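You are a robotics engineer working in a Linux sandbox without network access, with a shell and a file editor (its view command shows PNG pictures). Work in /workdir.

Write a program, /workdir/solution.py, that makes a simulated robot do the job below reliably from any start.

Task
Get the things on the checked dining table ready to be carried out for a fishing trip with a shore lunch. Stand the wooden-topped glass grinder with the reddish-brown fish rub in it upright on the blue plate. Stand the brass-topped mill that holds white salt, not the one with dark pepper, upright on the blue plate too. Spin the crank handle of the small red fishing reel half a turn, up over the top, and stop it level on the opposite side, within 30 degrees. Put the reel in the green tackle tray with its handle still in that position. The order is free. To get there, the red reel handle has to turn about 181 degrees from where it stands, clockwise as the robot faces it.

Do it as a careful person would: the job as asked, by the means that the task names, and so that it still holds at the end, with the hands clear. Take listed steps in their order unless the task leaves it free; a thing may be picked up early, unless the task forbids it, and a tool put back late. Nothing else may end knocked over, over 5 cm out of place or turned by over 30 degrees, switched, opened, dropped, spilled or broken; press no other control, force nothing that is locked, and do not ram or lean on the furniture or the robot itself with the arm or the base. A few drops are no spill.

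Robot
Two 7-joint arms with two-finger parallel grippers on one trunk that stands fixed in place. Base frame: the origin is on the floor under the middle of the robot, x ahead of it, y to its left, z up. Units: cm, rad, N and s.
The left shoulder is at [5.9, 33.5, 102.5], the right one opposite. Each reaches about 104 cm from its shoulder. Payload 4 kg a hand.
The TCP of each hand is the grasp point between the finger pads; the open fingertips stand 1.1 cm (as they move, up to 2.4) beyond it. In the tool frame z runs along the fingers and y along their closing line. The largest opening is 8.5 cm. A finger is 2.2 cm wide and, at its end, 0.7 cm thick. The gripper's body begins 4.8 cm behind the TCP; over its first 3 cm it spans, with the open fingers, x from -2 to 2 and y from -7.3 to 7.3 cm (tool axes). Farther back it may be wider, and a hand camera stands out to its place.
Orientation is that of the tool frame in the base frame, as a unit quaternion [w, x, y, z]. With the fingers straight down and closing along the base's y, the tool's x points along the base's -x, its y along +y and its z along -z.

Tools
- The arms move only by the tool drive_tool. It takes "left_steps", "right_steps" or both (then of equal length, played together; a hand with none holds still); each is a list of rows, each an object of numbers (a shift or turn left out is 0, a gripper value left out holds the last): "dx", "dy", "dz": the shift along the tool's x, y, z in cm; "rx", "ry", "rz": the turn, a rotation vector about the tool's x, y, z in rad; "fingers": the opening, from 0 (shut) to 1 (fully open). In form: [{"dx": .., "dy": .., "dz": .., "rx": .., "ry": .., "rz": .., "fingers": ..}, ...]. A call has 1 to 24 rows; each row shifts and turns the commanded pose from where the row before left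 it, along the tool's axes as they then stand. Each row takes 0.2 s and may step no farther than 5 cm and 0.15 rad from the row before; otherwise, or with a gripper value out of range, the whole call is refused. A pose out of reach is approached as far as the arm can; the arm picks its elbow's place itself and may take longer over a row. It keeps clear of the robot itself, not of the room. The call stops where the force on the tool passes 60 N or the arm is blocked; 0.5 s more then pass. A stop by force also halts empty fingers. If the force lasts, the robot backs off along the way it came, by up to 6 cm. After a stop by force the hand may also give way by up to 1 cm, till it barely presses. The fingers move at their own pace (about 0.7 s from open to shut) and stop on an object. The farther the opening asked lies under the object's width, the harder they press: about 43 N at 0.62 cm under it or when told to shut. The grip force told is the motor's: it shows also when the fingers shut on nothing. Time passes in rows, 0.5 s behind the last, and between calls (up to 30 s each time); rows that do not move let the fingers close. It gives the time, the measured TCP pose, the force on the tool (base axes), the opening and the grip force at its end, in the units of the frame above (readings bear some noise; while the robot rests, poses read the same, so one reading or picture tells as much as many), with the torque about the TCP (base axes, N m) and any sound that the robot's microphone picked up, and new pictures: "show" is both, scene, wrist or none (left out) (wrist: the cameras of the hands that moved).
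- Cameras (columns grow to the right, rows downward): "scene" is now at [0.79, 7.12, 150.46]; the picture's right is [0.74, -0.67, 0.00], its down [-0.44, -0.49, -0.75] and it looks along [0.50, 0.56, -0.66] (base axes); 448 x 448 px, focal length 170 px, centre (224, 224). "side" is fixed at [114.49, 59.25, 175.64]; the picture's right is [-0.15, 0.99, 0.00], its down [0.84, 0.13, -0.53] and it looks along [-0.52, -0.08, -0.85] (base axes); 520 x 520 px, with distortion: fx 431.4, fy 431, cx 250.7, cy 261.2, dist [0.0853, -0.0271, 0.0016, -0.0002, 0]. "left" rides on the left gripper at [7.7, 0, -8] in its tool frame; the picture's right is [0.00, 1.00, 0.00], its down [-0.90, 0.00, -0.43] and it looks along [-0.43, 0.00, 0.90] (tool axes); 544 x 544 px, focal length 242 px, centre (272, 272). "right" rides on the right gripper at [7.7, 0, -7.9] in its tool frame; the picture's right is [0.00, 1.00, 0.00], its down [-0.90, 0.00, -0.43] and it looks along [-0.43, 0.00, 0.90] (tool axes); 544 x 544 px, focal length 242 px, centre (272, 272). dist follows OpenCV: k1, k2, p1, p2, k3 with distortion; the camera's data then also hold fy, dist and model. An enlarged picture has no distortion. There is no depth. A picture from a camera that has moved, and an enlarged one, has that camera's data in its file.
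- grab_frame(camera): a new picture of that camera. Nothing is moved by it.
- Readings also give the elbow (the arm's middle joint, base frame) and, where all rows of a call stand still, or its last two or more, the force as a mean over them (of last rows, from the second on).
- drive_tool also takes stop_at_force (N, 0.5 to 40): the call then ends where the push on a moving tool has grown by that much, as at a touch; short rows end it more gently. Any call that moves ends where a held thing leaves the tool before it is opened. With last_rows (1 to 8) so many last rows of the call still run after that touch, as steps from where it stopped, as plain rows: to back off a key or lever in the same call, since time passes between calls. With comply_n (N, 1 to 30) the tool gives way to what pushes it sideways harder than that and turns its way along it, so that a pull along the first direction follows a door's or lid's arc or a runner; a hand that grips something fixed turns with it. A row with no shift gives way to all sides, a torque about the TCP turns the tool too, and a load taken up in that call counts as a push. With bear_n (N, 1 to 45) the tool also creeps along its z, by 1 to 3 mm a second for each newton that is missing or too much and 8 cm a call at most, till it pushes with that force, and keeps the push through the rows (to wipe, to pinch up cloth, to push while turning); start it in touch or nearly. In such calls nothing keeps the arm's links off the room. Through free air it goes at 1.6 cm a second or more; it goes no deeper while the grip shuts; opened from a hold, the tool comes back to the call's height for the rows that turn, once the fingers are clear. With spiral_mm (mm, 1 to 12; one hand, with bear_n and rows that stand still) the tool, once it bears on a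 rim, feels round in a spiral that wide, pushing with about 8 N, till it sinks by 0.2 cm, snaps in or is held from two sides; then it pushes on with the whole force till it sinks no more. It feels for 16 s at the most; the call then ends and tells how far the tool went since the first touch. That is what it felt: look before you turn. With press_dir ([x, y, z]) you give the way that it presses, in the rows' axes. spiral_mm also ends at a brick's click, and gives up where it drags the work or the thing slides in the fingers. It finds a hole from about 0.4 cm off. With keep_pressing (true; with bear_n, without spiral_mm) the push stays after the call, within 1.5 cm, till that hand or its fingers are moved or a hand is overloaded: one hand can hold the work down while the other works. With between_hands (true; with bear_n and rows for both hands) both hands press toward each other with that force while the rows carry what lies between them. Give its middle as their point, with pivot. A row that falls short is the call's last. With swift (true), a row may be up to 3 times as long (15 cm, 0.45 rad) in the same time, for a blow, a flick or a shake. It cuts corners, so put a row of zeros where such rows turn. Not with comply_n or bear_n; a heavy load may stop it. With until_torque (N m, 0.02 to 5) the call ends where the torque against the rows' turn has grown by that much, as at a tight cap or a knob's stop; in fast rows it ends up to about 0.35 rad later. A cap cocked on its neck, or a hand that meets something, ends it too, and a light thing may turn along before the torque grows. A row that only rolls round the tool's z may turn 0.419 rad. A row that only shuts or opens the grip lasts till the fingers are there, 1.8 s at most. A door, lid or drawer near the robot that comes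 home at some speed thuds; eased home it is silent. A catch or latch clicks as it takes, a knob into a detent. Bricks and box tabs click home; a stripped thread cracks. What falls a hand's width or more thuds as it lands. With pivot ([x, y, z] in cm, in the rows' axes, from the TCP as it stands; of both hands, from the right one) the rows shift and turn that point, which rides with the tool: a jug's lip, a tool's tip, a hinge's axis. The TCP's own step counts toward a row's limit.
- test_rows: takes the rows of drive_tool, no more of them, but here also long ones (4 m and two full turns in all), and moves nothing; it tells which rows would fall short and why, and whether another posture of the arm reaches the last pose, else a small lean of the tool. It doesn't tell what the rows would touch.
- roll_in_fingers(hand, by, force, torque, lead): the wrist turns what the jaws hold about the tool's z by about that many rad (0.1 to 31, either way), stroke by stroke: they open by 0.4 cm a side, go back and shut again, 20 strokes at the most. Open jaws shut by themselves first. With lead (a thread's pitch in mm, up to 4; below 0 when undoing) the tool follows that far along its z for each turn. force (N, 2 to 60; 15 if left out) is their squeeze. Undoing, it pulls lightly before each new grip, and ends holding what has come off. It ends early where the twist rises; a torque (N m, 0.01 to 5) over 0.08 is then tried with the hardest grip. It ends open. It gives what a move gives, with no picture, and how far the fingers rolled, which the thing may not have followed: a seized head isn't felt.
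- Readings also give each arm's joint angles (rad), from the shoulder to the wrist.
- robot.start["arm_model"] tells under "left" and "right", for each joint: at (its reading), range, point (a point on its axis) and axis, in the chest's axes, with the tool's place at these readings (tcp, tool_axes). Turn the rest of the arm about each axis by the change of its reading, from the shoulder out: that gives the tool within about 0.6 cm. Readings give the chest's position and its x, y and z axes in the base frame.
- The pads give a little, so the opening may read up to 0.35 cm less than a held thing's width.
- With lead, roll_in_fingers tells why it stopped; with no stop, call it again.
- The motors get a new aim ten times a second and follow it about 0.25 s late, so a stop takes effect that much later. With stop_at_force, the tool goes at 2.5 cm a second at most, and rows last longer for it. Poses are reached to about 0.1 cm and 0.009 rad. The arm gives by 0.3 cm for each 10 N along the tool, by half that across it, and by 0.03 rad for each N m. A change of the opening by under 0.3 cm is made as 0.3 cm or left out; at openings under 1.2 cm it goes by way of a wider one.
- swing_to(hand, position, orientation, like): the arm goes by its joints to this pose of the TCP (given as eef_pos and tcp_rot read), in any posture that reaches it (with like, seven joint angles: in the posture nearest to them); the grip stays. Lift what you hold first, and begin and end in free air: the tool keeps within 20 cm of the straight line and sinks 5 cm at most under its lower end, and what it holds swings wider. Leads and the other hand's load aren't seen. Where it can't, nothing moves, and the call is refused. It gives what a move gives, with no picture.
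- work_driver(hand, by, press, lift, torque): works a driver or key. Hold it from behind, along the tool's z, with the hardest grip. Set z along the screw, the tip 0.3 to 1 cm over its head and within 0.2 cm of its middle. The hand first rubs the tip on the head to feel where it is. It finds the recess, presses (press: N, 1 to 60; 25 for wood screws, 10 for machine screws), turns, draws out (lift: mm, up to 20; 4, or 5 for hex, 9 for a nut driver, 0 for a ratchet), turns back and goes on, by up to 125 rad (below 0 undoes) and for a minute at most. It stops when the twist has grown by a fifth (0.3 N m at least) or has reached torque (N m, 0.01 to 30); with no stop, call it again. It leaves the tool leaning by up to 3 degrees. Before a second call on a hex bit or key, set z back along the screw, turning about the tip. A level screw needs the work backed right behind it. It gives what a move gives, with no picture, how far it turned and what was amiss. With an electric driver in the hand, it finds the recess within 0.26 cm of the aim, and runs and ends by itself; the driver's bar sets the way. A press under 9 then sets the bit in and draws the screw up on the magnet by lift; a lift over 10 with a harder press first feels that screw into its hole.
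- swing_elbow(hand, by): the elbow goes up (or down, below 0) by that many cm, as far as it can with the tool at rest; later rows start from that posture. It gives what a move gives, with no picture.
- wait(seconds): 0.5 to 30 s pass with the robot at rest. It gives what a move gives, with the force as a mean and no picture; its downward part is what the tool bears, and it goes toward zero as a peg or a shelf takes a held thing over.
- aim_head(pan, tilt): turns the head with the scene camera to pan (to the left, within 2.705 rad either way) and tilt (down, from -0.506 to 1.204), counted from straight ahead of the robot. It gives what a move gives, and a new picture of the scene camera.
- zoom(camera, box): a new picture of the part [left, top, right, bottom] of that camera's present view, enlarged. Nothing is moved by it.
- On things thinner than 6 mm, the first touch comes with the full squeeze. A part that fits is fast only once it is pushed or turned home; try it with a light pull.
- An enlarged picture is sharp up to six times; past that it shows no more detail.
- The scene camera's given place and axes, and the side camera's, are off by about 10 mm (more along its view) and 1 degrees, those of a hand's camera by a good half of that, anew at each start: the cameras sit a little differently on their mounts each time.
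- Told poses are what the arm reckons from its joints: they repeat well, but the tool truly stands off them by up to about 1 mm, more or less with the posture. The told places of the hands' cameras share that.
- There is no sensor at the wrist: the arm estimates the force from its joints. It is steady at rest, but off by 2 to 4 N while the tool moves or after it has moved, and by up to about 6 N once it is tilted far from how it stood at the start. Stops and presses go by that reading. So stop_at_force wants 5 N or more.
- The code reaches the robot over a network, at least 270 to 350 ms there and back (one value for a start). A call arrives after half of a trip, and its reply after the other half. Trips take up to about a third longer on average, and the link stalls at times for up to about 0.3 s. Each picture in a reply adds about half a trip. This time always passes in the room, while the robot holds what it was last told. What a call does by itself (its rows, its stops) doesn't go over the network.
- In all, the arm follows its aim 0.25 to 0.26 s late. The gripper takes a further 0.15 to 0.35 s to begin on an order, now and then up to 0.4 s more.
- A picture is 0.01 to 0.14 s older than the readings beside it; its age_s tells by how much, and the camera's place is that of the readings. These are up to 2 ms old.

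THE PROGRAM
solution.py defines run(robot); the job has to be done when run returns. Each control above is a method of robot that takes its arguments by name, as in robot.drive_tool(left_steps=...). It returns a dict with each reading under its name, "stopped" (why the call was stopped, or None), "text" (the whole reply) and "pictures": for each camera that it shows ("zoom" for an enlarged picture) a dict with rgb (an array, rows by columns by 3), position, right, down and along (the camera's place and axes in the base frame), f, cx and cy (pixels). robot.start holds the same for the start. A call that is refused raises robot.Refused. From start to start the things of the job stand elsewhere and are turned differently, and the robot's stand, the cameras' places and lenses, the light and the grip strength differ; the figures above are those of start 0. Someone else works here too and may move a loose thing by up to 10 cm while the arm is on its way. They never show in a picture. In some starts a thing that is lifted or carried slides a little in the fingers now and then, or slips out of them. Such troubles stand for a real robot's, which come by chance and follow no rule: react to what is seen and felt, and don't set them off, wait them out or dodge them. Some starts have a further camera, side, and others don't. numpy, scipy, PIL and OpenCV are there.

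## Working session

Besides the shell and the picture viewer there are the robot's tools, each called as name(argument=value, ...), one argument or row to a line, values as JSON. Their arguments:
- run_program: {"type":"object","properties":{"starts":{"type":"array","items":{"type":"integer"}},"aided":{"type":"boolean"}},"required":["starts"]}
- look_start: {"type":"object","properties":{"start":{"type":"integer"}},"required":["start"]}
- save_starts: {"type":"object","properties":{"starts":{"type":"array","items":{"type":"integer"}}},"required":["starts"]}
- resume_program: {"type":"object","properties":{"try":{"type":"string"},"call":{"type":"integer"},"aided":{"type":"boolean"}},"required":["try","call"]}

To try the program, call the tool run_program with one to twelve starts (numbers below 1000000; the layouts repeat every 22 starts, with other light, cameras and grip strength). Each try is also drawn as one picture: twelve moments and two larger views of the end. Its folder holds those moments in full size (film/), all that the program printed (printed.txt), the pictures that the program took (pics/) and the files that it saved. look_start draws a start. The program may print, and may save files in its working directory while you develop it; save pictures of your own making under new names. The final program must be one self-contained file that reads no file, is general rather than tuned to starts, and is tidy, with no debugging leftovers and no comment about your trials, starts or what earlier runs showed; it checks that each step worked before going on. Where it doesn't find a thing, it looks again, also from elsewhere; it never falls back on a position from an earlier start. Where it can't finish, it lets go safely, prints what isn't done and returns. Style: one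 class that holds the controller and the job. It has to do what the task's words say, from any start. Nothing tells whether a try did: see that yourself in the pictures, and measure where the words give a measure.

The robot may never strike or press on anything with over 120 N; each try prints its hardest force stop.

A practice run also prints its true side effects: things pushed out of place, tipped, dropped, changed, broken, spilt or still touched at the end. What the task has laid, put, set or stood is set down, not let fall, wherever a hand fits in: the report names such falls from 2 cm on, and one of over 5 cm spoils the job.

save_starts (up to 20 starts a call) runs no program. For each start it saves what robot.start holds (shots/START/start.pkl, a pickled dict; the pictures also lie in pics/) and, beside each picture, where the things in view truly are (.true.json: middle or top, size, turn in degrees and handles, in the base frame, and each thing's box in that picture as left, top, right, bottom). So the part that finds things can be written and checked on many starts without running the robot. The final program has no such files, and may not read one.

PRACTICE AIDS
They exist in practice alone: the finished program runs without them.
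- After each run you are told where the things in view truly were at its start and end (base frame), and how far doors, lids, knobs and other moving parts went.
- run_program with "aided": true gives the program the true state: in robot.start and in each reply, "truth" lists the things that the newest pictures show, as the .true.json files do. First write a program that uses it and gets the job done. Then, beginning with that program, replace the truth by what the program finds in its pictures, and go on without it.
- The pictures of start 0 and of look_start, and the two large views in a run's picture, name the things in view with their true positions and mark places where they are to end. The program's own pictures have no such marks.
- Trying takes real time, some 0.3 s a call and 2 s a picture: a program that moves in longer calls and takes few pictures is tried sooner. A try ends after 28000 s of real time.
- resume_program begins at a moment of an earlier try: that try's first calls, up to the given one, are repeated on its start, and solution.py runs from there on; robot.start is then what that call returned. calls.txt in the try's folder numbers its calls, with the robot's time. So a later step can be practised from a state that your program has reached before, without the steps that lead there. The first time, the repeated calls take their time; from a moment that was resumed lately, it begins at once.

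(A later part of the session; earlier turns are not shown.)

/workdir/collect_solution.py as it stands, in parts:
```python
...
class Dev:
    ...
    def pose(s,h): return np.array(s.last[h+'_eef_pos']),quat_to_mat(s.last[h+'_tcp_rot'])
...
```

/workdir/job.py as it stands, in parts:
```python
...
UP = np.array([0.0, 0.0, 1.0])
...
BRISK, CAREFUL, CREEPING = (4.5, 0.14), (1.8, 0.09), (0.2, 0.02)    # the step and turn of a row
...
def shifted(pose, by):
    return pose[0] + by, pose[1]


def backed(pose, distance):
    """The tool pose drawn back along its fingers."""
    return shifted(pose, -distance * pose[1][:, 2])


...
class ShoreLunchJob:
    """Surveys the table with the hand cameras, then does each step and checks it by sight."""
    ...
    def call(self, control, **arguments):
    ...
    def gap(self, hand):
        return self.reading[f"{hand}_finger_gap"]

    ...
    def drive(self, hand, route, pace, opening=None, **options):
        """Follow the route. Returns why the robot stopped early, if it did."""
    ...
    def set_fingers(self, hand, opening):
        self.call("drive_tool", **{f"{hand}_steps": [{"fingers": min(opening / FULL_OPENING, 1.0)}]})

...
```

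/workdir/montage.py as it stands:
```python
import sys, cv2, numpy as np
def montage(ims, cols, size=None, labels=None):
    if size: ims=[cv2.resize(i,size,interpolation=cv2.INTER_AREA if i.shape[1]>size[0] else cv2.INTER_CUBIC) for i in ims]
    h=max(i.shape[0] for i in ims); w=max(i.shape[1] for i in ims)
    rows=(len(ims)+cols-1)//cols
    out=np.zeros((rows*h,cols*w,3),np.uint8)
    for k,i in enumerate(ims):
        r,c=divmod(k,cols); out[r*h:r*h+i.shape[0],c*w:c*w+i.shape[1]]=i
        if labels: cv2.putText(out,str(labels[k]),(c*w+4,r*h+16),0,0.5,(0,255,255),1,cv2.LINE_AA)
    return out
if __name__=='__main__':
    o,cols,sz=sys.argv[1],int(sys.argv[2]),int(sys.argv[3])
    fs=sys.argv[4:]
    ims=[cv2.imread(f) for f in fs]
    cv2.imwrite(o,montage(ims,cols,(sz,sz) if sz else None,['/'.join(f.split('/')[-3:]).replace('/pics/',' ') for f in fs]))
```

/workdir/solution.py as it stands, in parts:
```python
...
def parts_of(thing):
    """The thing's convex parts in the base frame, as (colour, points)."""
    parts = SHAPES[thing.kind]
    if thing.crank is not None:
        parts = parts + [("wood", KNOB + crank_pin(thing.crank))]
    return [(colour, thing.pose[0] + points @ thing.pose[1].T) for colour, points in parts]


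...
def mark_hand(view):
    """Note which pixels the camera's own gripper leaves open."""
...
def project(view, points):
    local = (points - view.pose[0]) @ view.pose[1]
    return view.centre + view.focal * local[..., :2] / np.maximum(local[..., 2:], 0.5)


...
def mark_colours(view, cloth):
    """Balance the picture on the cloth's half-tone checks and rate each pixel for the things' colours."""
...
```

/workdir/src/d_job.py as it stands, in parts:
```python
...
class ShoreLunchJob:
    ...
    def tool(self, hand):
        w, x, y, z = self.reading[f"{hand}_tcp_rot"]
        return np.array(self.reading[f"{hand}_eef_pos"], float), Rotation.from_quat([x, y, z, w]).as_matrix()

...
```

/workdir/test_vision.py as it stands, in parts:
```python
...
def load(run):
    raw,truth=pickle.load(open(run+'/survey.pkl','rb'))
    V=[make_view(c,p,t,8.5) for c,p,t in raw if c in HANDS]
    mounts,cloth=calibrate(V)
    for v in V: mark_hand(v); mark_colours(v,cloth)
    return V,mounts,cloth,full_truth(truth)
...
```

run_program(
  starts=[8,3],
  aided=true,
)

```text
start 8: the program ran to its end; ended at 284 s after 158 calls; force stops 0; side effects: brass salt mill was let fall 3 cm into its place; casting reel was let fall 4 cm into its place; picture: runs/010_start8/film.png
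truly, at the start (base frame, cm): spice grinder middle [73.5, 15.1, 81.8], turned -55.0 degrees; enamel plate middle [75.8, 39.1, 77.1], turned -69.0 degrees; brass salt mill middle [98.8, 18.4, 82.7], turned -8.0 degrees; red reel handle middle [59.0, -7.1, 80.0], turned to 88.9 degrees (shut 0.0, open 360.0); casting reel middle [63.1, -9.0, 79.3], turned -105.0 degrees; sorting tray middle [73.5, -33.0, 77.5], turned -47.0 degrees
truly, at the end (base frame, cm): spice grinder middle [79.9, 39.6, 82.3], turned -43.0 degrees; enamel plate middle [75.8, 39.1, 77.1], turned -69.0 degrees; brass salt mill middle [73.1, 38.0, 81.2], turned 13.0 degrees; red reel handle middle [68.4, -15.2, 77.4], turned to 239.8 degrees (shut 0.0, open 360.0); casting reel middle [70.8, -18.0, 80.3], turned -152.0 degrees; sorting tray middle [74.3, -34.3, 77.5], turned -50.0 degrees; crankbait lure middle [88.0, -61.0, 77.1], turned -18.0 degrees; crankbait lure middle [87.9, -67.8, 77.1], turned -22.0 degrees
truly, parts that move: red reel handle turns from 0 (shut) to 360 (open) degrees: 88.9 at the start, 88.9 to 268.3 on the way, 239.8 at the end
, since the plate isn't where it was expected.
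#86 154s survey clutter 5231
      tray [ 73.5 -33.   76. ] q 0.93 yaw 133 ERR [-0.03  0.   -0.02]
      mill [73.2 38.  76. ] q 0.73 ERR [ 0.07  0.04 -0.52]
      grinder [80.  39.5 76. ] q 0.75 ERR [ 0.12 -0.13 -0.52]
      reel [63.1 -9.  76. ] q 0.73 yaw -105 crank -5 kq 0.65 ERR [ 0.02  0.01 -0.02] true 88.9
#87 154s crank plan right cost 0.3 pitch 15 side 1 [-24.  36.]
#89 167s track reel [63.1 -9.2 76. ] q 0.78 yaw -105 crank 1 kq 0.58 ERR [ 0.02 -0.22 -0.02] true 88.9 moved 0.23
#93 172s track reel [63.2 -9.1 76. ] q 0.81 yaw -105 crank -4 kq 0.71 ERR [ 0.1  -0.11 -0.02] true 88.9 moved 0.14
#96 178s knob 1.44 17.3
#97 181s stroke 1.07 [0.0, 0.2, -1.0]
#102 187s track reel [63.2 -9.1 76. ] q 0.82 yaw -104 crank 58 kq 0.68 ERR [ 0.06 -0.07 -0.02] true 147.7 moved 0.05
#105 192s knob 1.44 18.9
#106 196s stroke 1.06 [-1.5, -0.3, 3.5]
#111 202s track reel [63.1 -9.1 76. ] q 0.83 yaw -102 crank 114 kq 0.64 ERR [ 0.12 -0.04 -0.02] true 202.8 moved 0.08
#114 208s knob 1.44 18.9
#115 213s stroke 1.14 [-0.5, -0.3, 0.9]
#120 220s track reel [63.3 -9.  76. ] q 0.80 yaw -101 crank 182 kq 0.61 ERR [ 0.07 -0.13 -0.02] true 267.6 moved 0.19
#122 223s plan reel tray right cost 0.6 w 4.6 [63.2 -9.2 80.5] tilt 14 head 79 -> [ 73.3 -33.1  81.2] tilt 14 head 48
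#124 228s track reel [63.3 -9.1 76. ] q 0.58 yaw -100 crank 175 kq 0.66 ERR [ 0.07 -0.21 -0.02] true 267.6 moved 0.07
#126 232s track reel [63.4 -9.1 76. ] q 0.79 yaw -101 crank 174 kq 0.55 ERR [ 0.15 -0.17 -0.02] true 267.6 moved 0.08
#128 236s track reel [63.5 -9.1 76. ] q 0.84 yaw -101 crank 176 kq 0.47 ERR [ 0.26 -0.21 -0.02] true 267.6 moved 0.12
#131 240s load reel [63.5 -9.4 77.7] q 0.86 yaw -102 crank 176 kq 0.45 ERR [ 0.38 -0.2  -0.04] true 268.3 gap 4.51 shift [ 0.16 -0.   -0.13] turn [-0.  1.  0.]
#134 244s load reel [ 68.5 -21.2  81. ] q 0.69 yaw -117 crank 176 kq 0.46 ERR [ 0.23 -0.17  0.03] true 268.3 gap 4.51 shift [ 0.05  0.   -0.  ] turn [-0.  1. -0.]
#134 244s track tray [ 73.5 -33.   76. ] q 0.00 yaw 133 ERR [-0.03  0.   -0.02] moved 0.00
Looking anew, since the tray isn't where it was expected.
#158 284s survey clutter 5627
      tray [ 74.2 -34.3  76. ] q 0.92 yaw 130 ERR [-0.05 -0.01 -0.02]
      mill [73.2 38.  76. ] q 0.73 ERR [ 0.1   0.01 -0.52]
      grinder [80.  39.4 76. ] q 0.75 ERR [ 0.09 -0.16 -0.52]
Not done: the grinder isn't on the plate; the salt mill isn't on the plate; the reel's handle isn't turned; the reel isn't in the tray.

start 3: the program ran to its end; ended at 220 s after 115 calls; force stops 0; side effects: spice grinder tipped; brass mill tipped; supper plate was pushed out of place; picture: runs/010_start3/film.png
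truly, at the start (base frame, cm): spice grinder middle [100.4, 24.3, 81.8], turned 98.0 degrees; enamel plate middle [66.0, 12.4, 77.1], turned -77.0 degrees; brass salt mill middle [98.8, 13.5, 82.7], turned -8.0 degrees; red reel handle middle [64.4, -20.6, 80.0], turned to 88.9 degrees (shut 0.0, open 360.0); casting reel middle [66.8, -16.8, 79.3], turned -21.0 degrees; sorting tray middle [96.1, -42.2, 77.5], turned 121.0 degrees
truly, at the end (base frame, cm): spice grinder middle [83.9, -8.2, 78.4], turned -53.0 degrees; enamel plate middle [60.6, 11.8, 77.1], turned -86.0 degrees; brass salt mill middle [117.3, 83.9, 79.5], turned -122.0 degrees; red reel handle middle [64.4, -20.6, 80.0], turned to 88.9 degrees (shut 0.0, open 360.0); casting reel middle [66.8, -16.8, 79.3], turned -21.0 degrees; sorting tray middle [96.1, -42.2, 77.5], turned 121.0 degrees; crankbait lure middle [88.0, -61.0, 77.1], turned -18.0 degrees; crankbait lure middle [87.9, -67.8, 77.1], turned -22.0 degrees
truly, parts that move: red reel handle turns from 0 (shut) to 360 (open) degrees: 88.9 at the start, 88.9 to 88.9 on the way, 88.9 at the end
2] gap 4.76 shift [-0.42  0.   -0.99] turn [ 0. -9. -0.]
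#37 76s track plate [66.  12.4 76. ] q 0.00 ERR [0.   0.04 0.03] moved 0.00
Looking anew, since the plate isn't where it was expected.
#61 111s survey clutter 3685
      plate [66.1 12.4 76. ] q 0.55 ERR [0.06 0.04 0.03]
      tray [ 96.3 -42.2  76. ] q 0.91 yaw 122 ERR [ 0.18 -0.05  0.03]
      mill [99.3 13.4 77.7] q 0.62 ERR [ 0.48 -0.09 -0.25]
      grinder [81.8 16.3 76. ] q 0.79 ERR [ 0.24 -0.09  0.03]
      reel [ 66.9 -16.8  76. ] q 0.69 yaw -22 crank -4 kq 0.48 ERR [ 0.11 -0.01  0.03] true 88.9
#62 111s plan grinder plate left cost 0.1 w 4.7 [81.6 16.4 84.2] tilt 52 head -10 -> [69.7 11.2 84.7] tilt 52 head -34
#64 124s track grinder [81.9 16.3 76. ] q 0.81 ERR [ 0.27 -0.09  0.03] moved 0.04
#66 128s track grinder [81.9 16.3 76. ] q 0.82 ERR [ 0.27 -0.09  0.03] moved 0.00
#68 131s track grinder [81.8 16.4 76. ] q 0.85 ERR [ 0.24 -0.05  0.03] moved 0.05
#71 135s load grinder [81.  16.4 77.5] q 0.83 ERR [ 0.01 -0.03  0.03] gap 4.76 shift [-0.11  0.09 -0.13] turn [-0. -1.  0.]
#74 138s load grinder [72.2 10.2 78.9] q 0.64 ERR [-0.2  -0.49  2.89] gap 4.72 shift [-0.29  0.47  3.28] turn [-0. 10. -0.]
#74 138s track plate [65.5 14.  76. ] q 0.80 ERR [4.84 2.21 0.03] moved 1.66
Looking anew, since the plate isn't where it was expected.
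#98 175s survey clutter 3617
      plate [60.5 11.7 76. ] q 0.54 ERR [-0.23 -0.14  0.03]
      tray [ 96.3 -42.3  76. ] q 0.91 yaw 121 ERR [ 0.21 -0.11  0.03]
      mill [99.4 13.4 77.7] q 0.60 ERR [ 0.58 -0.09 -0.35]
      reel [ 66.9 -16.8  76. ] q 0.69 yaw -22 crank -5 kq 0.50 ERR [0.11 0.03 0.03] true 88.9
#99 175s plan mill plate left cost 1.5 w 7.0 [99.1 13.5 82. ] tilt 63 head -20 -> [63.1 10.8 80.9] tilt 63 head -56
#101 188s track mill [99.2 13.3 77.7] q 0.55 ERR [ 0.35 -0.21 -0.35] moved 0.25
#103 192s track mill [99.1 13.5 77.7] q 0.45 ERR [ 0.28  0.02 -0.35] moved 0.24
#105 195s track mill [98.8 13.3 77.7] q 0.36 ERR [-0.02 -0.24 -0.35] moved 0.40
#108 200s load mill [99.8 13.2 79.8] q 0.55 ERR [ 1.5  -0.59  0.31] gap 6.76 shift [ 1.36 -0.41  1.14] turn [-0. 19. -0.]
#111 205s load mill [76.1 11.9 81.3] q 0.78 ERR [0.63 0.03 0.13] gap 6.76 shift [ 0.71 -0.38  0.4 ] turn [-0.  6.  0.]
#111 205s track plate [60.5 11.7 76. ] q 0.00 ERR [-0.83 -0.04  2.23] moved 0.00
Looking anew, since the plate isn't where it was expected.
Not done: the grinder isn't on the plate; the salt mill isn't on the plate; the reel's handle isn't turned; the reel isn't in the tray.
```

```bash
cd /workdir && cat > show.py <<'E'
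import sys,pickle,glob
from solution import *
from montage import montage
def unpack(f):
    d=pickle.load(open(f,'rb')); V=d[0]
    for v in V: v.rgb=cv2.imdecode(v.jpg,1); mark_hand(v); mark_colours(v,d[1])
    return d
def overlay(v,things,cols=((0,255,255),(0,255,0))):
    im=v.rgb[...,::-1].copy()
    for t,c in zip(things,cols):
        for _,P in parts_of(t):
            cv2.polylines(im,[cv2.convexHull(np.round(np.clip(project(v,P),-3000,3000)*16).astype(np.int32))],True,c,1,cv2.LINE_AA,4)
    return im
if __name__=='__main__':
    ims=[];lab=[]
    for f in sys.argv[3:]:
        d=unpack(f)
        for v in d[0]: ims.append(overlay(v,d[4:6] if 'survey' not in f else [])); lab.append(f[5:])
    s=int(sys.argv[2]); cv2.imwrite('v/d.png',montage(ims,int(sys.argv[1]),(s,s),lab))
E
head -40 runs/010_start8/printed.txt; head -14 runs/010_start3/printed.txt; python show.py 4 380 runs/010_start8/*_load_*.pkl runs/010_start3/*_load_*.pkl
```

```text
#24 42s survey clutter 4146
      plate [75.7 38.9 76. ] q 0.41 ERR [-0.11 -0.23 -0.02]
      tray [ 73.5 -33.   76. ] q 0.94 yaw 134 ERR [ 0.    0.   -0.02]
      mill [99.2 18.3 77.5] q 0.59 ERR [ 0.42 -0.12 -0.46]
      grinder [73.5 14.9 76. ] q 0.80 ERR [ 0.02 -0.2  -0.02]
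      reel [63.2 -9.  76. ] q 0.74 yaw -104 crank -6 kq 0.65 ERR [ 0.06  0.01 -0.02] true 88.9
#25 42s plan grinder plate left cost 0.0 w 4.7 [73.3 15.  84.2] tilt 52 head -20 -> [79.5 39.2 84.7] tilt 52 head 4
#27 57s track grinder [73.4 15.  76. ] q 0.86 ERR [-0.09 -0.05 -0.02] moved 0.19
#29 61s track grinder [73.5 15.  76. ] q 0.87 ERR [ 0.02 -0.05 -0.02] moved 0.11
#31 65s track grinder [73.6 15.  76. ] q 0.89 ERR [ 0.09 -0.12 -0.02] moved 0.11
#34 68s load grinder [72.8 15.2 77.3] q 0.84 ERR [-0.05  0.01 -0.17] gap 4.76 shift [-0.14  0.   -0.04] turn [-0. -1. -0.]
#37 72s load grinder [76.2 27.3 80.9] q 0.85 ERR [-0.22 -0.01 -0.23] gap 4.76 shift [-0.29  0.09 -0.08] turn [ 0. -2. -0.]
#37 72s track plate [75.8 38.9 76. ] q 0.58 ERR [ 0.   -0.15 -0.02] moved 0.14
#40 76s load grinder [79.6 39.2 79.5] q 0.84 ERR [-0.15 -0.11 -0.25] gap 4.76 shift [-0.26 -0.03 -0.11] turn [-0. -2.  0.]
#40 76s track plate [76.  39.2 76. ] q 0.36 ERR [ 0.15  0.15 -0.02] moved 0.34
  #43 stopped: stopped in row 11 (left hand): the force on the tool changed by as much as was asked; the commanded pose now lies on the row's line, as far along as t
#43 82s down grinder stopped in row 11 (left hand): the force on the tool changed 0.01
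#46 85s track grinder [79.9 39.5 76.5] q 0.85 ERR [-0.01 -0.09 -0.02] moved 0.17
#47 85s plan mill plate left cost 2.4 w 7.0 [99.  18.3 81.9] tilt 63 head 0 -> [72.7 39.1 80.8] tilt 63 head -24
#49 90s track mill [99.2 18.4 77.5] q 0.53 ERR [ 0.38 -0.04 -0.46] moved 0.08
#51 94s track mill [99.1 18.1 77.5] q 0.48 ERR [ 0.31 -0.31 -0.46] moved 0.27
#53 98s track mill [99.  18.2 77.5] q 0.41 ERR [ 0.16 -0.23 -0.46] moved 0.17
#56 102s load mill [98.  18.  79.9] q 0.59 ERR [-0.23 -0.11  0.54] gap 6.83 shift [ 0.69  0.25 -0.68] turn [-0. -3.  0.]
#59 108s load mill [79.4 26.9 81.2] q 0.78 ERR [ 0.52 -0.06  0.  ] gap 6.83 shift [0.66 0.28 0.15] turn [ 0.  4. -0.]
#59 108s track plate [75.8 38.7 76. ] q 0.66 ERR [ 0.   -0.38 -0.02] moved 0.55
#62 112s load mill [73.4 37.7 80.1] q 0.76 ERR [0.53 0.1  0.04] gap 6.83 shift [0.66 0.25 0.18] turn [ 0.  4. -0.]
#62 112s track plate [76.  39.2 76. ] q 0.23 ERR [ 0.15  0.07 -0.02] moved 0.47
Looking anew, since the plate isn't where it was expected.
#86 154s survey clutter 5231
      tray [ 73.5 -33.   76. ] q 0.93 yaw 133 ERR [-0.03  0.   -0.02]
      mill [73.2 38.  76. ] q 0.73 ERR [ 0.07  0.04 -0.52]
      grinder [80.  39.5 76. ] q 0.75 ERR [ 0.12 -0.13 -0.52]
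      reel [63.1 -9.  76. ] q 0.73 yaw -105 crank -5 kq 0.65 ERR [ 0.02  0.01 -0.02] true 88.9
#87 154s crank plan right cost 0.3 pitch 15 side 1 [-24.  36.]
#89 167s track reel [63.1 -9.2 76. ] q 0.78 yaw -105 crank 1 kq 0.58 ERR [ 0.02 -0.22 -0.02] true 88.9 moved 0.23
#93 172s track reel [63.2 -9.1 76. ] q 0.81 yaw -105 crank -4 kq 0.71 ERR [ 0.1  -0.11 -0.02] true 88.9 moved 0.14
#96 178s knob 1.44 17.3
#97 181s stroke 1.07 [0.0, 0.2, -1.0]
#102 187s track reel [63.2 -9.1 76. ] q 0.82 yaw -104 crank 58 kq 0.68 ERR [ 0.06 -0.07 -0.02] true 147.7 moved 0.05
#105 192s knob 1.44 18.9
#24 42s survey clutter 3751
      plate [66.  12.4 76. ] q 0.56 ERR [0.   0.04 0.03]
      tray [ 96.3 -42.2  76. ] q 0.91 yaw 121 ERR [ 0.21 -0.05  0.03]
      mill [99.1 13.4 77.9] q 0.61 ERR [ 0.33 -0.09 -0.13]
      grinder [100.4  24.1  76. ] q 0.78 ERR [ 0.04 -0.18  0.03]
      reel [ 66.9 -16.8  76. ] q 0.68 yaw -22 crank -4 kq 0.50 ERR [0.07 0.02 0.03] true 88.9
#25 42s plan grinder plate left cost 1.4 w 4.7 [100.2  24.2  84.1] tilt 69 head -20 -> [69.7 11.3 84.6] tilt 69 head -44
#27 59s track grinder [100.5  24.1  76. ] q 0.77 ERR [ 0.08 -0.21  0.03] moved 0.05
#29 63s track grinder [100.5  24.2  76. ] q 0.81 ERR [ 0.08 -0.14  0.03] moved 0.07
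#31 66s track grinder [100.6  24.2  76. ] q 0.80 ERR [ 0.15 -0.14  0.03] moved 0.08
#34 70s load grinder [98.8 24.7 77.4] q 0.70 ERR [-0.85  0.2   0.01] gap 4.76 shift [-0.35  0.06 -0.96] turn [-0. -7.  0.]
#37 76s load grinder [80.9 16.9 81. ] q 0.65 ERR [-0.77  0.54 -0.02] gap 4.76 shift [-0.42  0.   -0.99] turn [ 0. -9. -0.]
#37 76s track plate [66.  12.4 76. ] q 0.00 ERR [0.   0.04 0.03] moved 0.00
Looking anew, since the plate isn't where it was expected.
```

View /workdir/v/d.png

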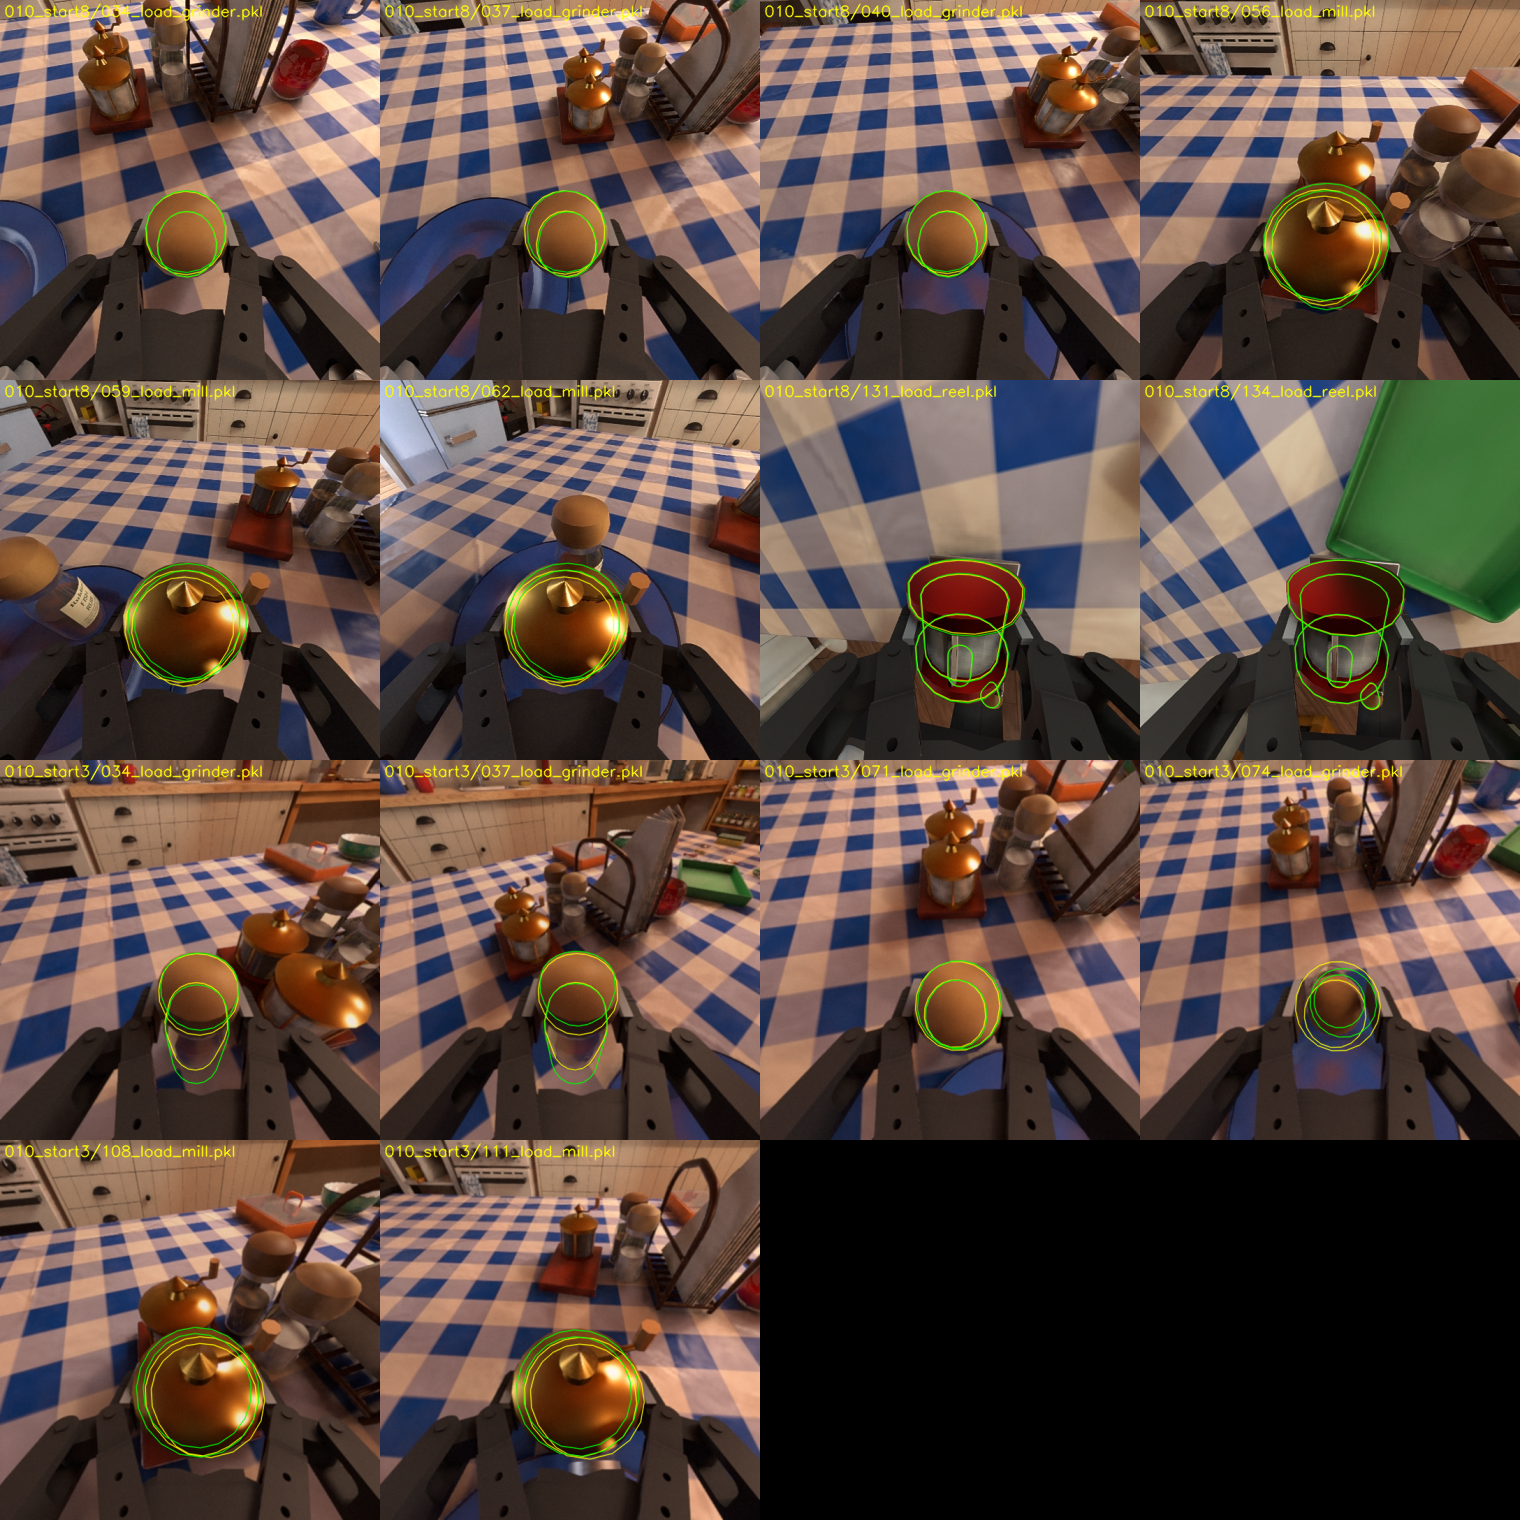

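View /workdir/runs/010_start3/film.png

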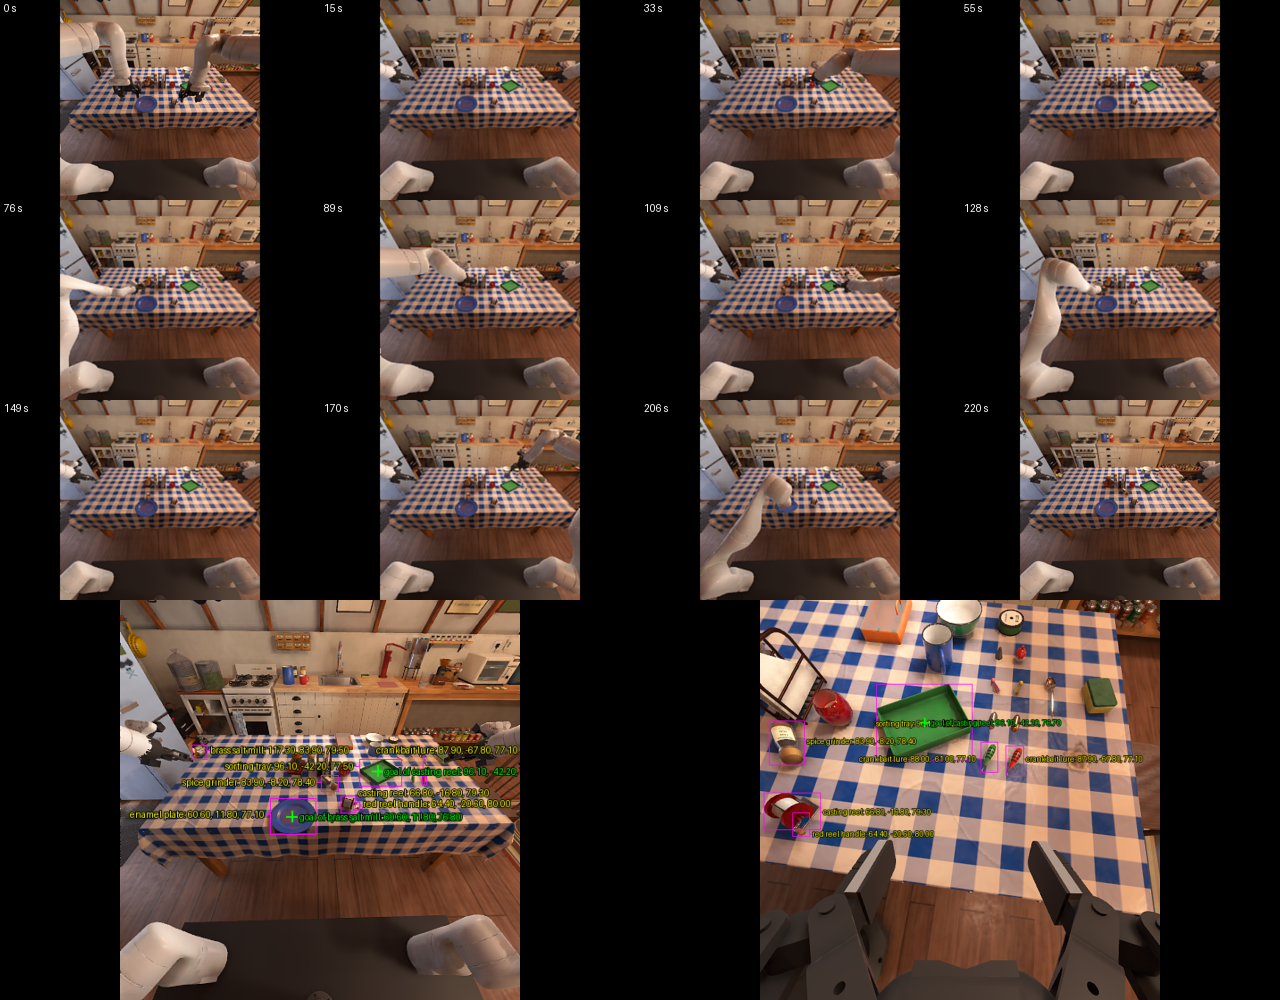

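```bash
cd /workdir && ls runs/010_start3/film | tr '\n' ' '; python - <<'E'
from show import *
for f in sorted(glob.glob('runs/010_start3/07*_load*.pkl')):
    d=unpack(f); T=d[3]; print(f,d[0][0].tool[0].round(2),d[0][0].gap); print(T['spice grinder']); print(T['enamel plate']); print(d[4].pose[0],d[5].pose[0])
E
sed -n 68,76p runs/010_start3/calls.txt
```

```text
00_0s.png 01_15s.png 02_33s.png 03_55s.png 04_76s.png 05_89s.png 06_109s.png 07_128s.png 08_149s.png 09_170s.png 10_206s.png 11_220s.png runs/010_start3/071_load_grinder.pkl [80.97 16.4  85.71] 4.76
{'name': 'spice grinder', 'centre': [81.0, 16.4, 83.4], 'size': [4.8, 4.8, 11.7], 'yaw': 82.0, 'tilt': 0, 'foot_top_z': [77.5, 89.2]}
{'name': 'enamel plate', 'centre': [66.0, 12.4, 77.1], 'size': [23.0, 23.0, 2.2], 'yaw': -77.0, 'tilt': 0, 'foot_top_z': [76.0, 78.2]}
[81.1975     16.43       77.52807323] [81.01315278 16.36777106 77.52555547]
runs/010_start3/074_load_grinder.pkl [69.67 11.02 89.32] 4.72
{'name': 'spice grinder', 'centre': [72.4, 10.7, 82.4], 'size': [4.8, 4.8, 11.7], 'yaw': 84.0, 'tilt': 27, 'foot_top_z': [76.0, 88.7]}
{'name': 'enamel plate', 'centre': [60.7, 11.8, 77.1], 'size': [23.0, 23.0, 2.2], 'yaw': -86.0, 'tilt': 0, 'foot_top_z': [76.0, 78.2]}
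[69.92327712 11.09116709 81.13908515] [72.20420833 10.20804506 78.89190968]
68 131.3 s grab_frame
69 133.6 s drive_tool
70 134.7 s drive_tool
71 135.0 s grab_frame
72 135.7 s test_rows
73 138.5 s drive_tool
74 138.8 s grab_frame
75 140.4 s drive_tool
76 142.0 s drive_tool
```

```bash
cd /workdir && cat job.py > solution.py && cat >> solution.py <<'E'


def run(robot):
    j=ShoreLunchJob.__new__(ShoreLunchJob); j.robot=robot; j.reading=robot.start
    j.call('wait',seconds=0.5)
    def rep(tag,r):
        T={t['name']:t for t in r.get('truth') or []}
        g=T.get('spice grinder',{})
        print(tag,round(r['time'],1),np.round(j.tool('left')[0],1),r['left_finger_gap'],r['left_grip_force'],r['left_force'],r['left_moment'],g.get('centre'),g.get('tilt'),g.get('foot_top_z'),str(r['stopped'])[:40],[l for l in r['text'].split('\n') if 'sound' in l.lower()])
    r=j.call('grab_frame',camera='left'); print(r.keys()); rep('start',r)
    p,R=j.tool('left')
    way=[p+[0,0,1.8*k] for k in (1,2)]+[p+[0,0,3.6]+np.array([0,1.8*k,0]) for k in list(range(1,12))+list(range(10,0,-1))]
    for q in way:
        j.drive('left',[(q,R)],BRISK); rep('step',j.reading)
        if j.gap('left')<4: break
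    r=j.call('grab_frame',camera='left'); rep('end',r)
E
```

```text
(no output)
```

resume_program(
  try="runs/010_start3",
  call=70,
  aided=true,
)

```text
start 3: the program crashed; ended at 137 s after 2 calls; force stops 0; side effects: spice grinder is still touched; picture: runs/011_start3/film.png
truly, at the start (base frame, cm): spice grinder middle [100.4, 24.3, 81.8], turned 98.0 degrees; enamel plate middle [66.0, 12.4, 77.1], turned -77.0 degrees; brass salt mill middle [98.8, 13.5, 82.7], turned -8.0 degrees; red reel handle middle [64.4, -20.6, 80.0], turned to 88.9 degrees (shut 0.0, open 360.0); casting reel middle [66.8, -16.8, 79.3], turned -21.0 degrees; sorting tray middle [96.1, -42.2, 77.5], turned 121.0 degrees
truly, at the end (base frame, cm): spice grinder middle [81.0, 16.4, 83.4], turned 82.0 degrees; enamel plate middle [66.0, 12.4, 77.1], turned -77.0 degrees; brass salt mill middle [98.8, 13.5, 82.7], turned -8.0 degrees; red reel handle middle [64.4, -20.6, 80.0], turned to 88.9 degrees (shut 0.0, open 360.0); casting reel middle [66.8, -16.8, 79.3], turned -21.0 degrees; sorting tray middle [96.1, -42.2, 77.5], turned 121.0 degrees; mill stand middle [102.4, 13.0, 77.0], turned -8.0 degrees; salt grinder middle [101.2, 2.8, 81.8], turned 20.0 degrees; brass pepper mill middle [106.0, 12.5, 82.7], turned -8.0 degrees; pack of napkins middle [100.3, -5.3, 87.4], turned -3.0 degrees; pack of napkins middle [100.3, -7.2, 87.4], turned -3.0 degrees; napkin holder middle [99.3, -5.4, 84.5], turned -3.0 degrees; pepper grinder middle [106.9, 3.2, 81.8], turned 20.0 degrees; candle glass middle [95.0, -18.3, 79.6], turned 0.0 degrees; crankbait lure middle [88.0, -61.0, 77.1], turned -18.0 degrees; crankbait lure middle [87.9,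 -67.8, 77.1], turned -22.0 degrees
truly, parts that move: red reel handle turns from 0 (shut) to 360 (open) degrees: 88.9 at the start, 88.9 to 88.9 on the way, 88.9 at the end
dict_keys(['stopped', 'text', 'taken', 'truth', 'pictures'])
Traceback (most recent call last):
  File "solution.py", line 1274, in run
    r=j.call('grab_frame',camera='left'); print(r.keys()); rep('start',r)
                                                           ~~~^^^^^^^^^^^
  File "solution.py", line 1273, in rep
    print(tag,round(r['time'],1),np.round(j.tool('left')[0],1),r['left_finger_gap'],r['left_grip_force'],r['left_force'],r['left_moment'],g.get('centre'),g.get('tilt'),g.get('foot_top_z'),str(r['stopped'])[:40],[l for l in r['text'].split('\n') if 'sound' in l.lower()])
                    ~^^^^^^^^
KeyError: 'time'
```

```bash
cd /workdir && sed -i "s/print(r.keys()); rep('start',r)/rep('start',{**j.reading,**r})/; s/rep('end',r)/rep('end',{**j.reading,**r})/" solution.py; wc -l job.py
```

```text
1264 job.py
```

resume_program(
  try="runs/010_start3",
  call=70,
  aided=true,
)

```text
start 3: the program ran to its end; ended at 162 s after 25 calls; force stops 0; side effects: spice grinder tipped; picture: runs/012_start3/film.png
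truly, at the start (base frame, cm): spice grinder middle [100.4, 24.3, 81.8], turned 98.0 degrees; enamel plate middle [66.0, 12.4, 77.1], turned -77.0 degrees; brass salt mill middle [98.8, 13.5, 82.7], turned -8.0 degrees; red reel handle middle [64.4, -20.6, 80.0], turned to 88.9 degrees (shut 0.0, open 360.0); casting reel middle [66.8, -16.8, 79.3], turned -21.0 degrees; sorting tray middle [96.1, -42.2, 77.5], turned 121.0 degrees
truly, at the end (base frame, cm): spice grinder middle [78.0, 23.4, 78.4], turned -175.0 degrees; enamel plate middle [66.0, 12.4, 77.1], turned -77.0 degrees; brass salt mill middle [98.8, 13.5, 82.7], turned -8.0 degrees; red reel handle middle [64.4, -20.6, 80.0], turned to 88.9 degrees (shut 0.0, open 360.0); casting reel middle [66.8, -16.8, 79.3], turned -21.0 degrees; sorting tray middle [96.1, -42.2, 77.5], turned 121.0 degrees; mill stand middle [102.4, 13.0, 77.0], turned -8.0 degrees; brass pepper mill middle [106.0, 12.5, 82.7], turned -8.0 degrees; salt grinder middle [101.2, 2.8, 81.8], turned 20.0 degrees; pack of napkins middle [100.3, -5.3, 87.4], turned -3.0 degrees; pepper grinder middle [106.9, 3.2, 81.8], turned 20.0 degrees; pack of napkins middle [100.3, -7.2, 87.4], turned -3.0 degrees; napkin holder middle [99.3, -5.4, 84.5], turned -3.0 degrees; crankbait lure middle [88.0, -61.0, 77.1], turned -18.0 degrees; candle glass middle [95.0, -18.3, 79.6], turned 0.0 degrees; crankbait lure middle [87.9, -67.8, 77.1], turned -22.0 degrees
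truly, parts that move: red reel handle turns from 0 (shut) to 360 (open) degrees: 88.9 at the start, 88.9 to 88.9 on the way, 88.9 at the end
, 1.4, 0.6] [0.19, -0.51, 0.31] [81.4, 18.3, 81.9] 1 [76.0, 87.8] None []
step 142.0 [81.  19.8 89.6] 4.6 30.8 [0.0, -1.6, 5.1] [-0.07, -0.11, 0.26] [81.3, 19.7, 81.9] 1 [76.0, 87.8] None []
step 143.0 [81.1 21.7 89.7] 4.56 29.9 [0.0, -2.4, 6.8] [-0.18, -0.14, 0.26] [81.3, 21.7, 81.9] 0 [76.0, 87.7] None []
step 143.9 [81.  23.5 89.7] 4.56 29.4 [-1.0, -2.7, 10.8] [-0.42, -0.22, 0.29] [81.3, 23.5, 81.9] 0 [76.0, 87.7] None []
step 144.9 [81.1 25.3 89.7] 4.56 29.5 [-2.3, -5.3, 13.2] [-0.18, -0.2, 0.31] [81.3, 25.3, 81.9] 0 [76.0, 87.7] None []
step 145.9 [81.  27.  89.7] 4.56 29.7 [0.0, -4.5, 15.5] [-0.34, -0.13, 0.04] [81.3, 27.0, 81.9] 0 [76.0, 87.7] None []
step 146.9 [81.1 29.1 89.7] 4.56 29.1 [-2.8, -4.3, 19.5] [-0.32, -0.27, 0.16] [81.3, 29.1, 81.8] 0 [76.0, 87.7] None []
step 147.9 [81.  30.5 89.7] 4.56 29.7 [-1.6, -5.9, 20.1] [-0.32, -0.35, 0.08] [81.3, 30.5, 81.9] 0 [76.0, 87.7] None []
step 148.9 [81.1 32.6 89.7] 4.56 29.0 [-2.1, -8.6, 24.9] [-0.2, -0.22, 0.35] [81.3, 32.5, 81.9] 0 [76.0, 87.7] None []
step 150.0 [81.  34.2 89.7] 4.56 29.1 [-0.9, -9.1, 26.2] [-0.54, -0.34, 0.15] [81.3, 34.1, 81.9] 0 [76.0, 87.7] None []
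step 151.5 [81.1 36.2 89.7] 4.56 29.3 [-2.7, -0.4, 2.1] [0.15, -0.1, 0.32] [81.3, 36.1, 81.9] 0 [76.0, 87.7] stopped in row 1 (left hand): the arm wa []
step 152.7 [81.1 34.8 89.7] 4.56 29.8 [-3.0, 2.6, 6.4] [0.28, -0.28, 0.17] [81.3, 34.8, 81.9] 0 [76.0, 87.7] None []
step 153.7 [81.1 32.6 89.7] 4.52 29.3 [-1.5, 2.6, 7.5] [0.3, -0.17, 0.39] [81.3, 32.6, 81.9] 0 [76.0, 87.7] None []
step 154.7 [81.1 31.  89.7] 4.52 29.4 [-1.9, 3.9, 10.6] [0.21, -0.11, 0.14] [81.3, 30.9, 81.9] 0 [76.0, 87.7] None []
step 155.6 [81.  29.1 89.7] 4.52 29.3 [-2.0, 3.6, 12.7] [0.33, -0.48, 0.32] [81.2, 29.1, 81.9] 0 [76.0, 87.7] None []
step 156.7 [81.1 27.3 89.7] 4.52 29.6 [-0.7, 6.2, 17.1] [0.4, -0.05, 0.07] [81.3, 27.3, 81.9] 1 [76.0, 87.8] None []
step 157.6 [81.  25.5 89.7] 4.52 28.3 [-2.1, 5.9, 19.1] [0.35, -0.3, 0.27] [81.3, 25.5, 81.9] 0 [76.0, 87.7] None []
step 158.6 [81.1 23.7 89.7] 4.52 28.8 [-2.9, 7.2, 23.5] [0.4, -0.34, 0.14] [81.2, 23.9, 81.9] 2 [76.0, 87.9] None []
step 159.6 [81.1 21.5 89.6] 4.44 26.8 [1.5, 3.7, 22.7] [0.49, -0.55, 0.22] [81.0, 22.6, 82.2] 13 [76.0, 88.5] None []
step 161.3 [80.2 19.5 86.8] 0.0 24.9 [-1.7, 0.4, 0.6] [0.1, -0.1, 0.2] [78.0, 23.4, 78.4] 90 [75.1, 81.8] stopped in row 1 (left hand): the held t []
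end 161.3 [80.2 19.5 86.8] 0.0 24.9 [-1.7, 0.4, 0.6] [0.1, -0.1, 0.2] [78.0, 23.4, 78.4] 90 [75.1, 81.8] None []
```

```bash
cd /workdir && head -6 runs/012_start3/printed.txt; wc -l src/*
```

```text
start 136.0 [81.  16.4 85.8] 4.76 30.7 [-1.5, 0.0, -1.1] [0.32, -0.09, 0.21] [81.0, 16.4, 83.4] 0 [77.5, 89.2] None []
step 138.2 [81.  16.4 87.6] 4.76 31.3 [-1.4, -0.3, -1.3] [0.21, -0.37, 0.24] [81.5, 16.4, 82.0] 3 [76.0, 87.9] None []
step 139.4 [81.  16.4 89.2] 4.76 30.4 [-1.4, -0.4, -1.8] [0.31, -0.13, 0.32] [81.4, 16.3, 83.7] 3 [77.7, 89.6] None []
step 140.5 [81.1 18.2 89.7] 4.68 2.4 [-2.0, 1.4, 0.6] [0.19, -0.51, 0.31] [81.4, 18.3, 81.9] 1 [76.0, 87.8] None []
step 142.0 [81.  19.8 89.6] 4.6 30.8 [0.0, -1.6, 5.1] [-0.07, -0.11, 0.26] [81.3, 19.7, 81.9] 1 [76.0, 87.8] None []
step 143.0 [81.1 21.7 89.7] 4.56 29.9 [0.0, -2.4, 6.8] [-0.18, -0.14, 0.26] [81.3, 21.7, 81.9] 0 [76.0, 87.7] None []
  218 src/a_head.py
  462 src/b_vision.py
  171 src/c_plan.py
  409 src/d_job.py
   55 src/e_dev.py
 1315 total
```

```bash
cd /workdir && cat job.py > solution.py && cat >> solution.py <<'E'


def run(robot):
    j=ShoreLunchJob.__new__(ShoreLunchJob); j.robot=robot; j.reading=robot.start
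    j.call('wait',seconds=0.5)
    j.call('grab_frame',camera='left')
    def g(): return {t['name']:t for t in j.reading.get('truth') or []}['spice grinder']
    def rep(tag):
        r=j.reading
        print(tag,round(r['time'],1),np.round(j.tool('left')[0],1),r['left_finger_gap'],r['left_grip_force'],r['left_force'][2],g()['centre'],g()['tilt'],g()['foot_top_z'][0],str(r['stopped'])[:40] if r['stopped'] else '')
    p,R=j.tool('left')
    def regrip():
        j.set_fingers('left',6.5); c=np.array(g()['centre']); c[2]=82.0
        j.drive('left',[backed((c,R),0.3)],CAREFUL); j.set_fingers('left',0); rep('regrip')
        j.drive('left',[shifted(j.tool('left'),3.2*UP)],CAREFUL); rep('lift')
    j.drive('left',[(p-1.4*UP,R)],CAREFUL); regrip()
    k=0
    for n in range(50):
        if g()['tilt']>20: break
        if g()['foot_top_z'][0]<77.5: regrip(); continue
        k+=1; q=np.array([p[0],p[1]+2.5*abs((k+6)%12-6),85.2])
        j.drive('left',[(q,R)],CAREFUL); rep('step')
E
```

```text
(no output)
```

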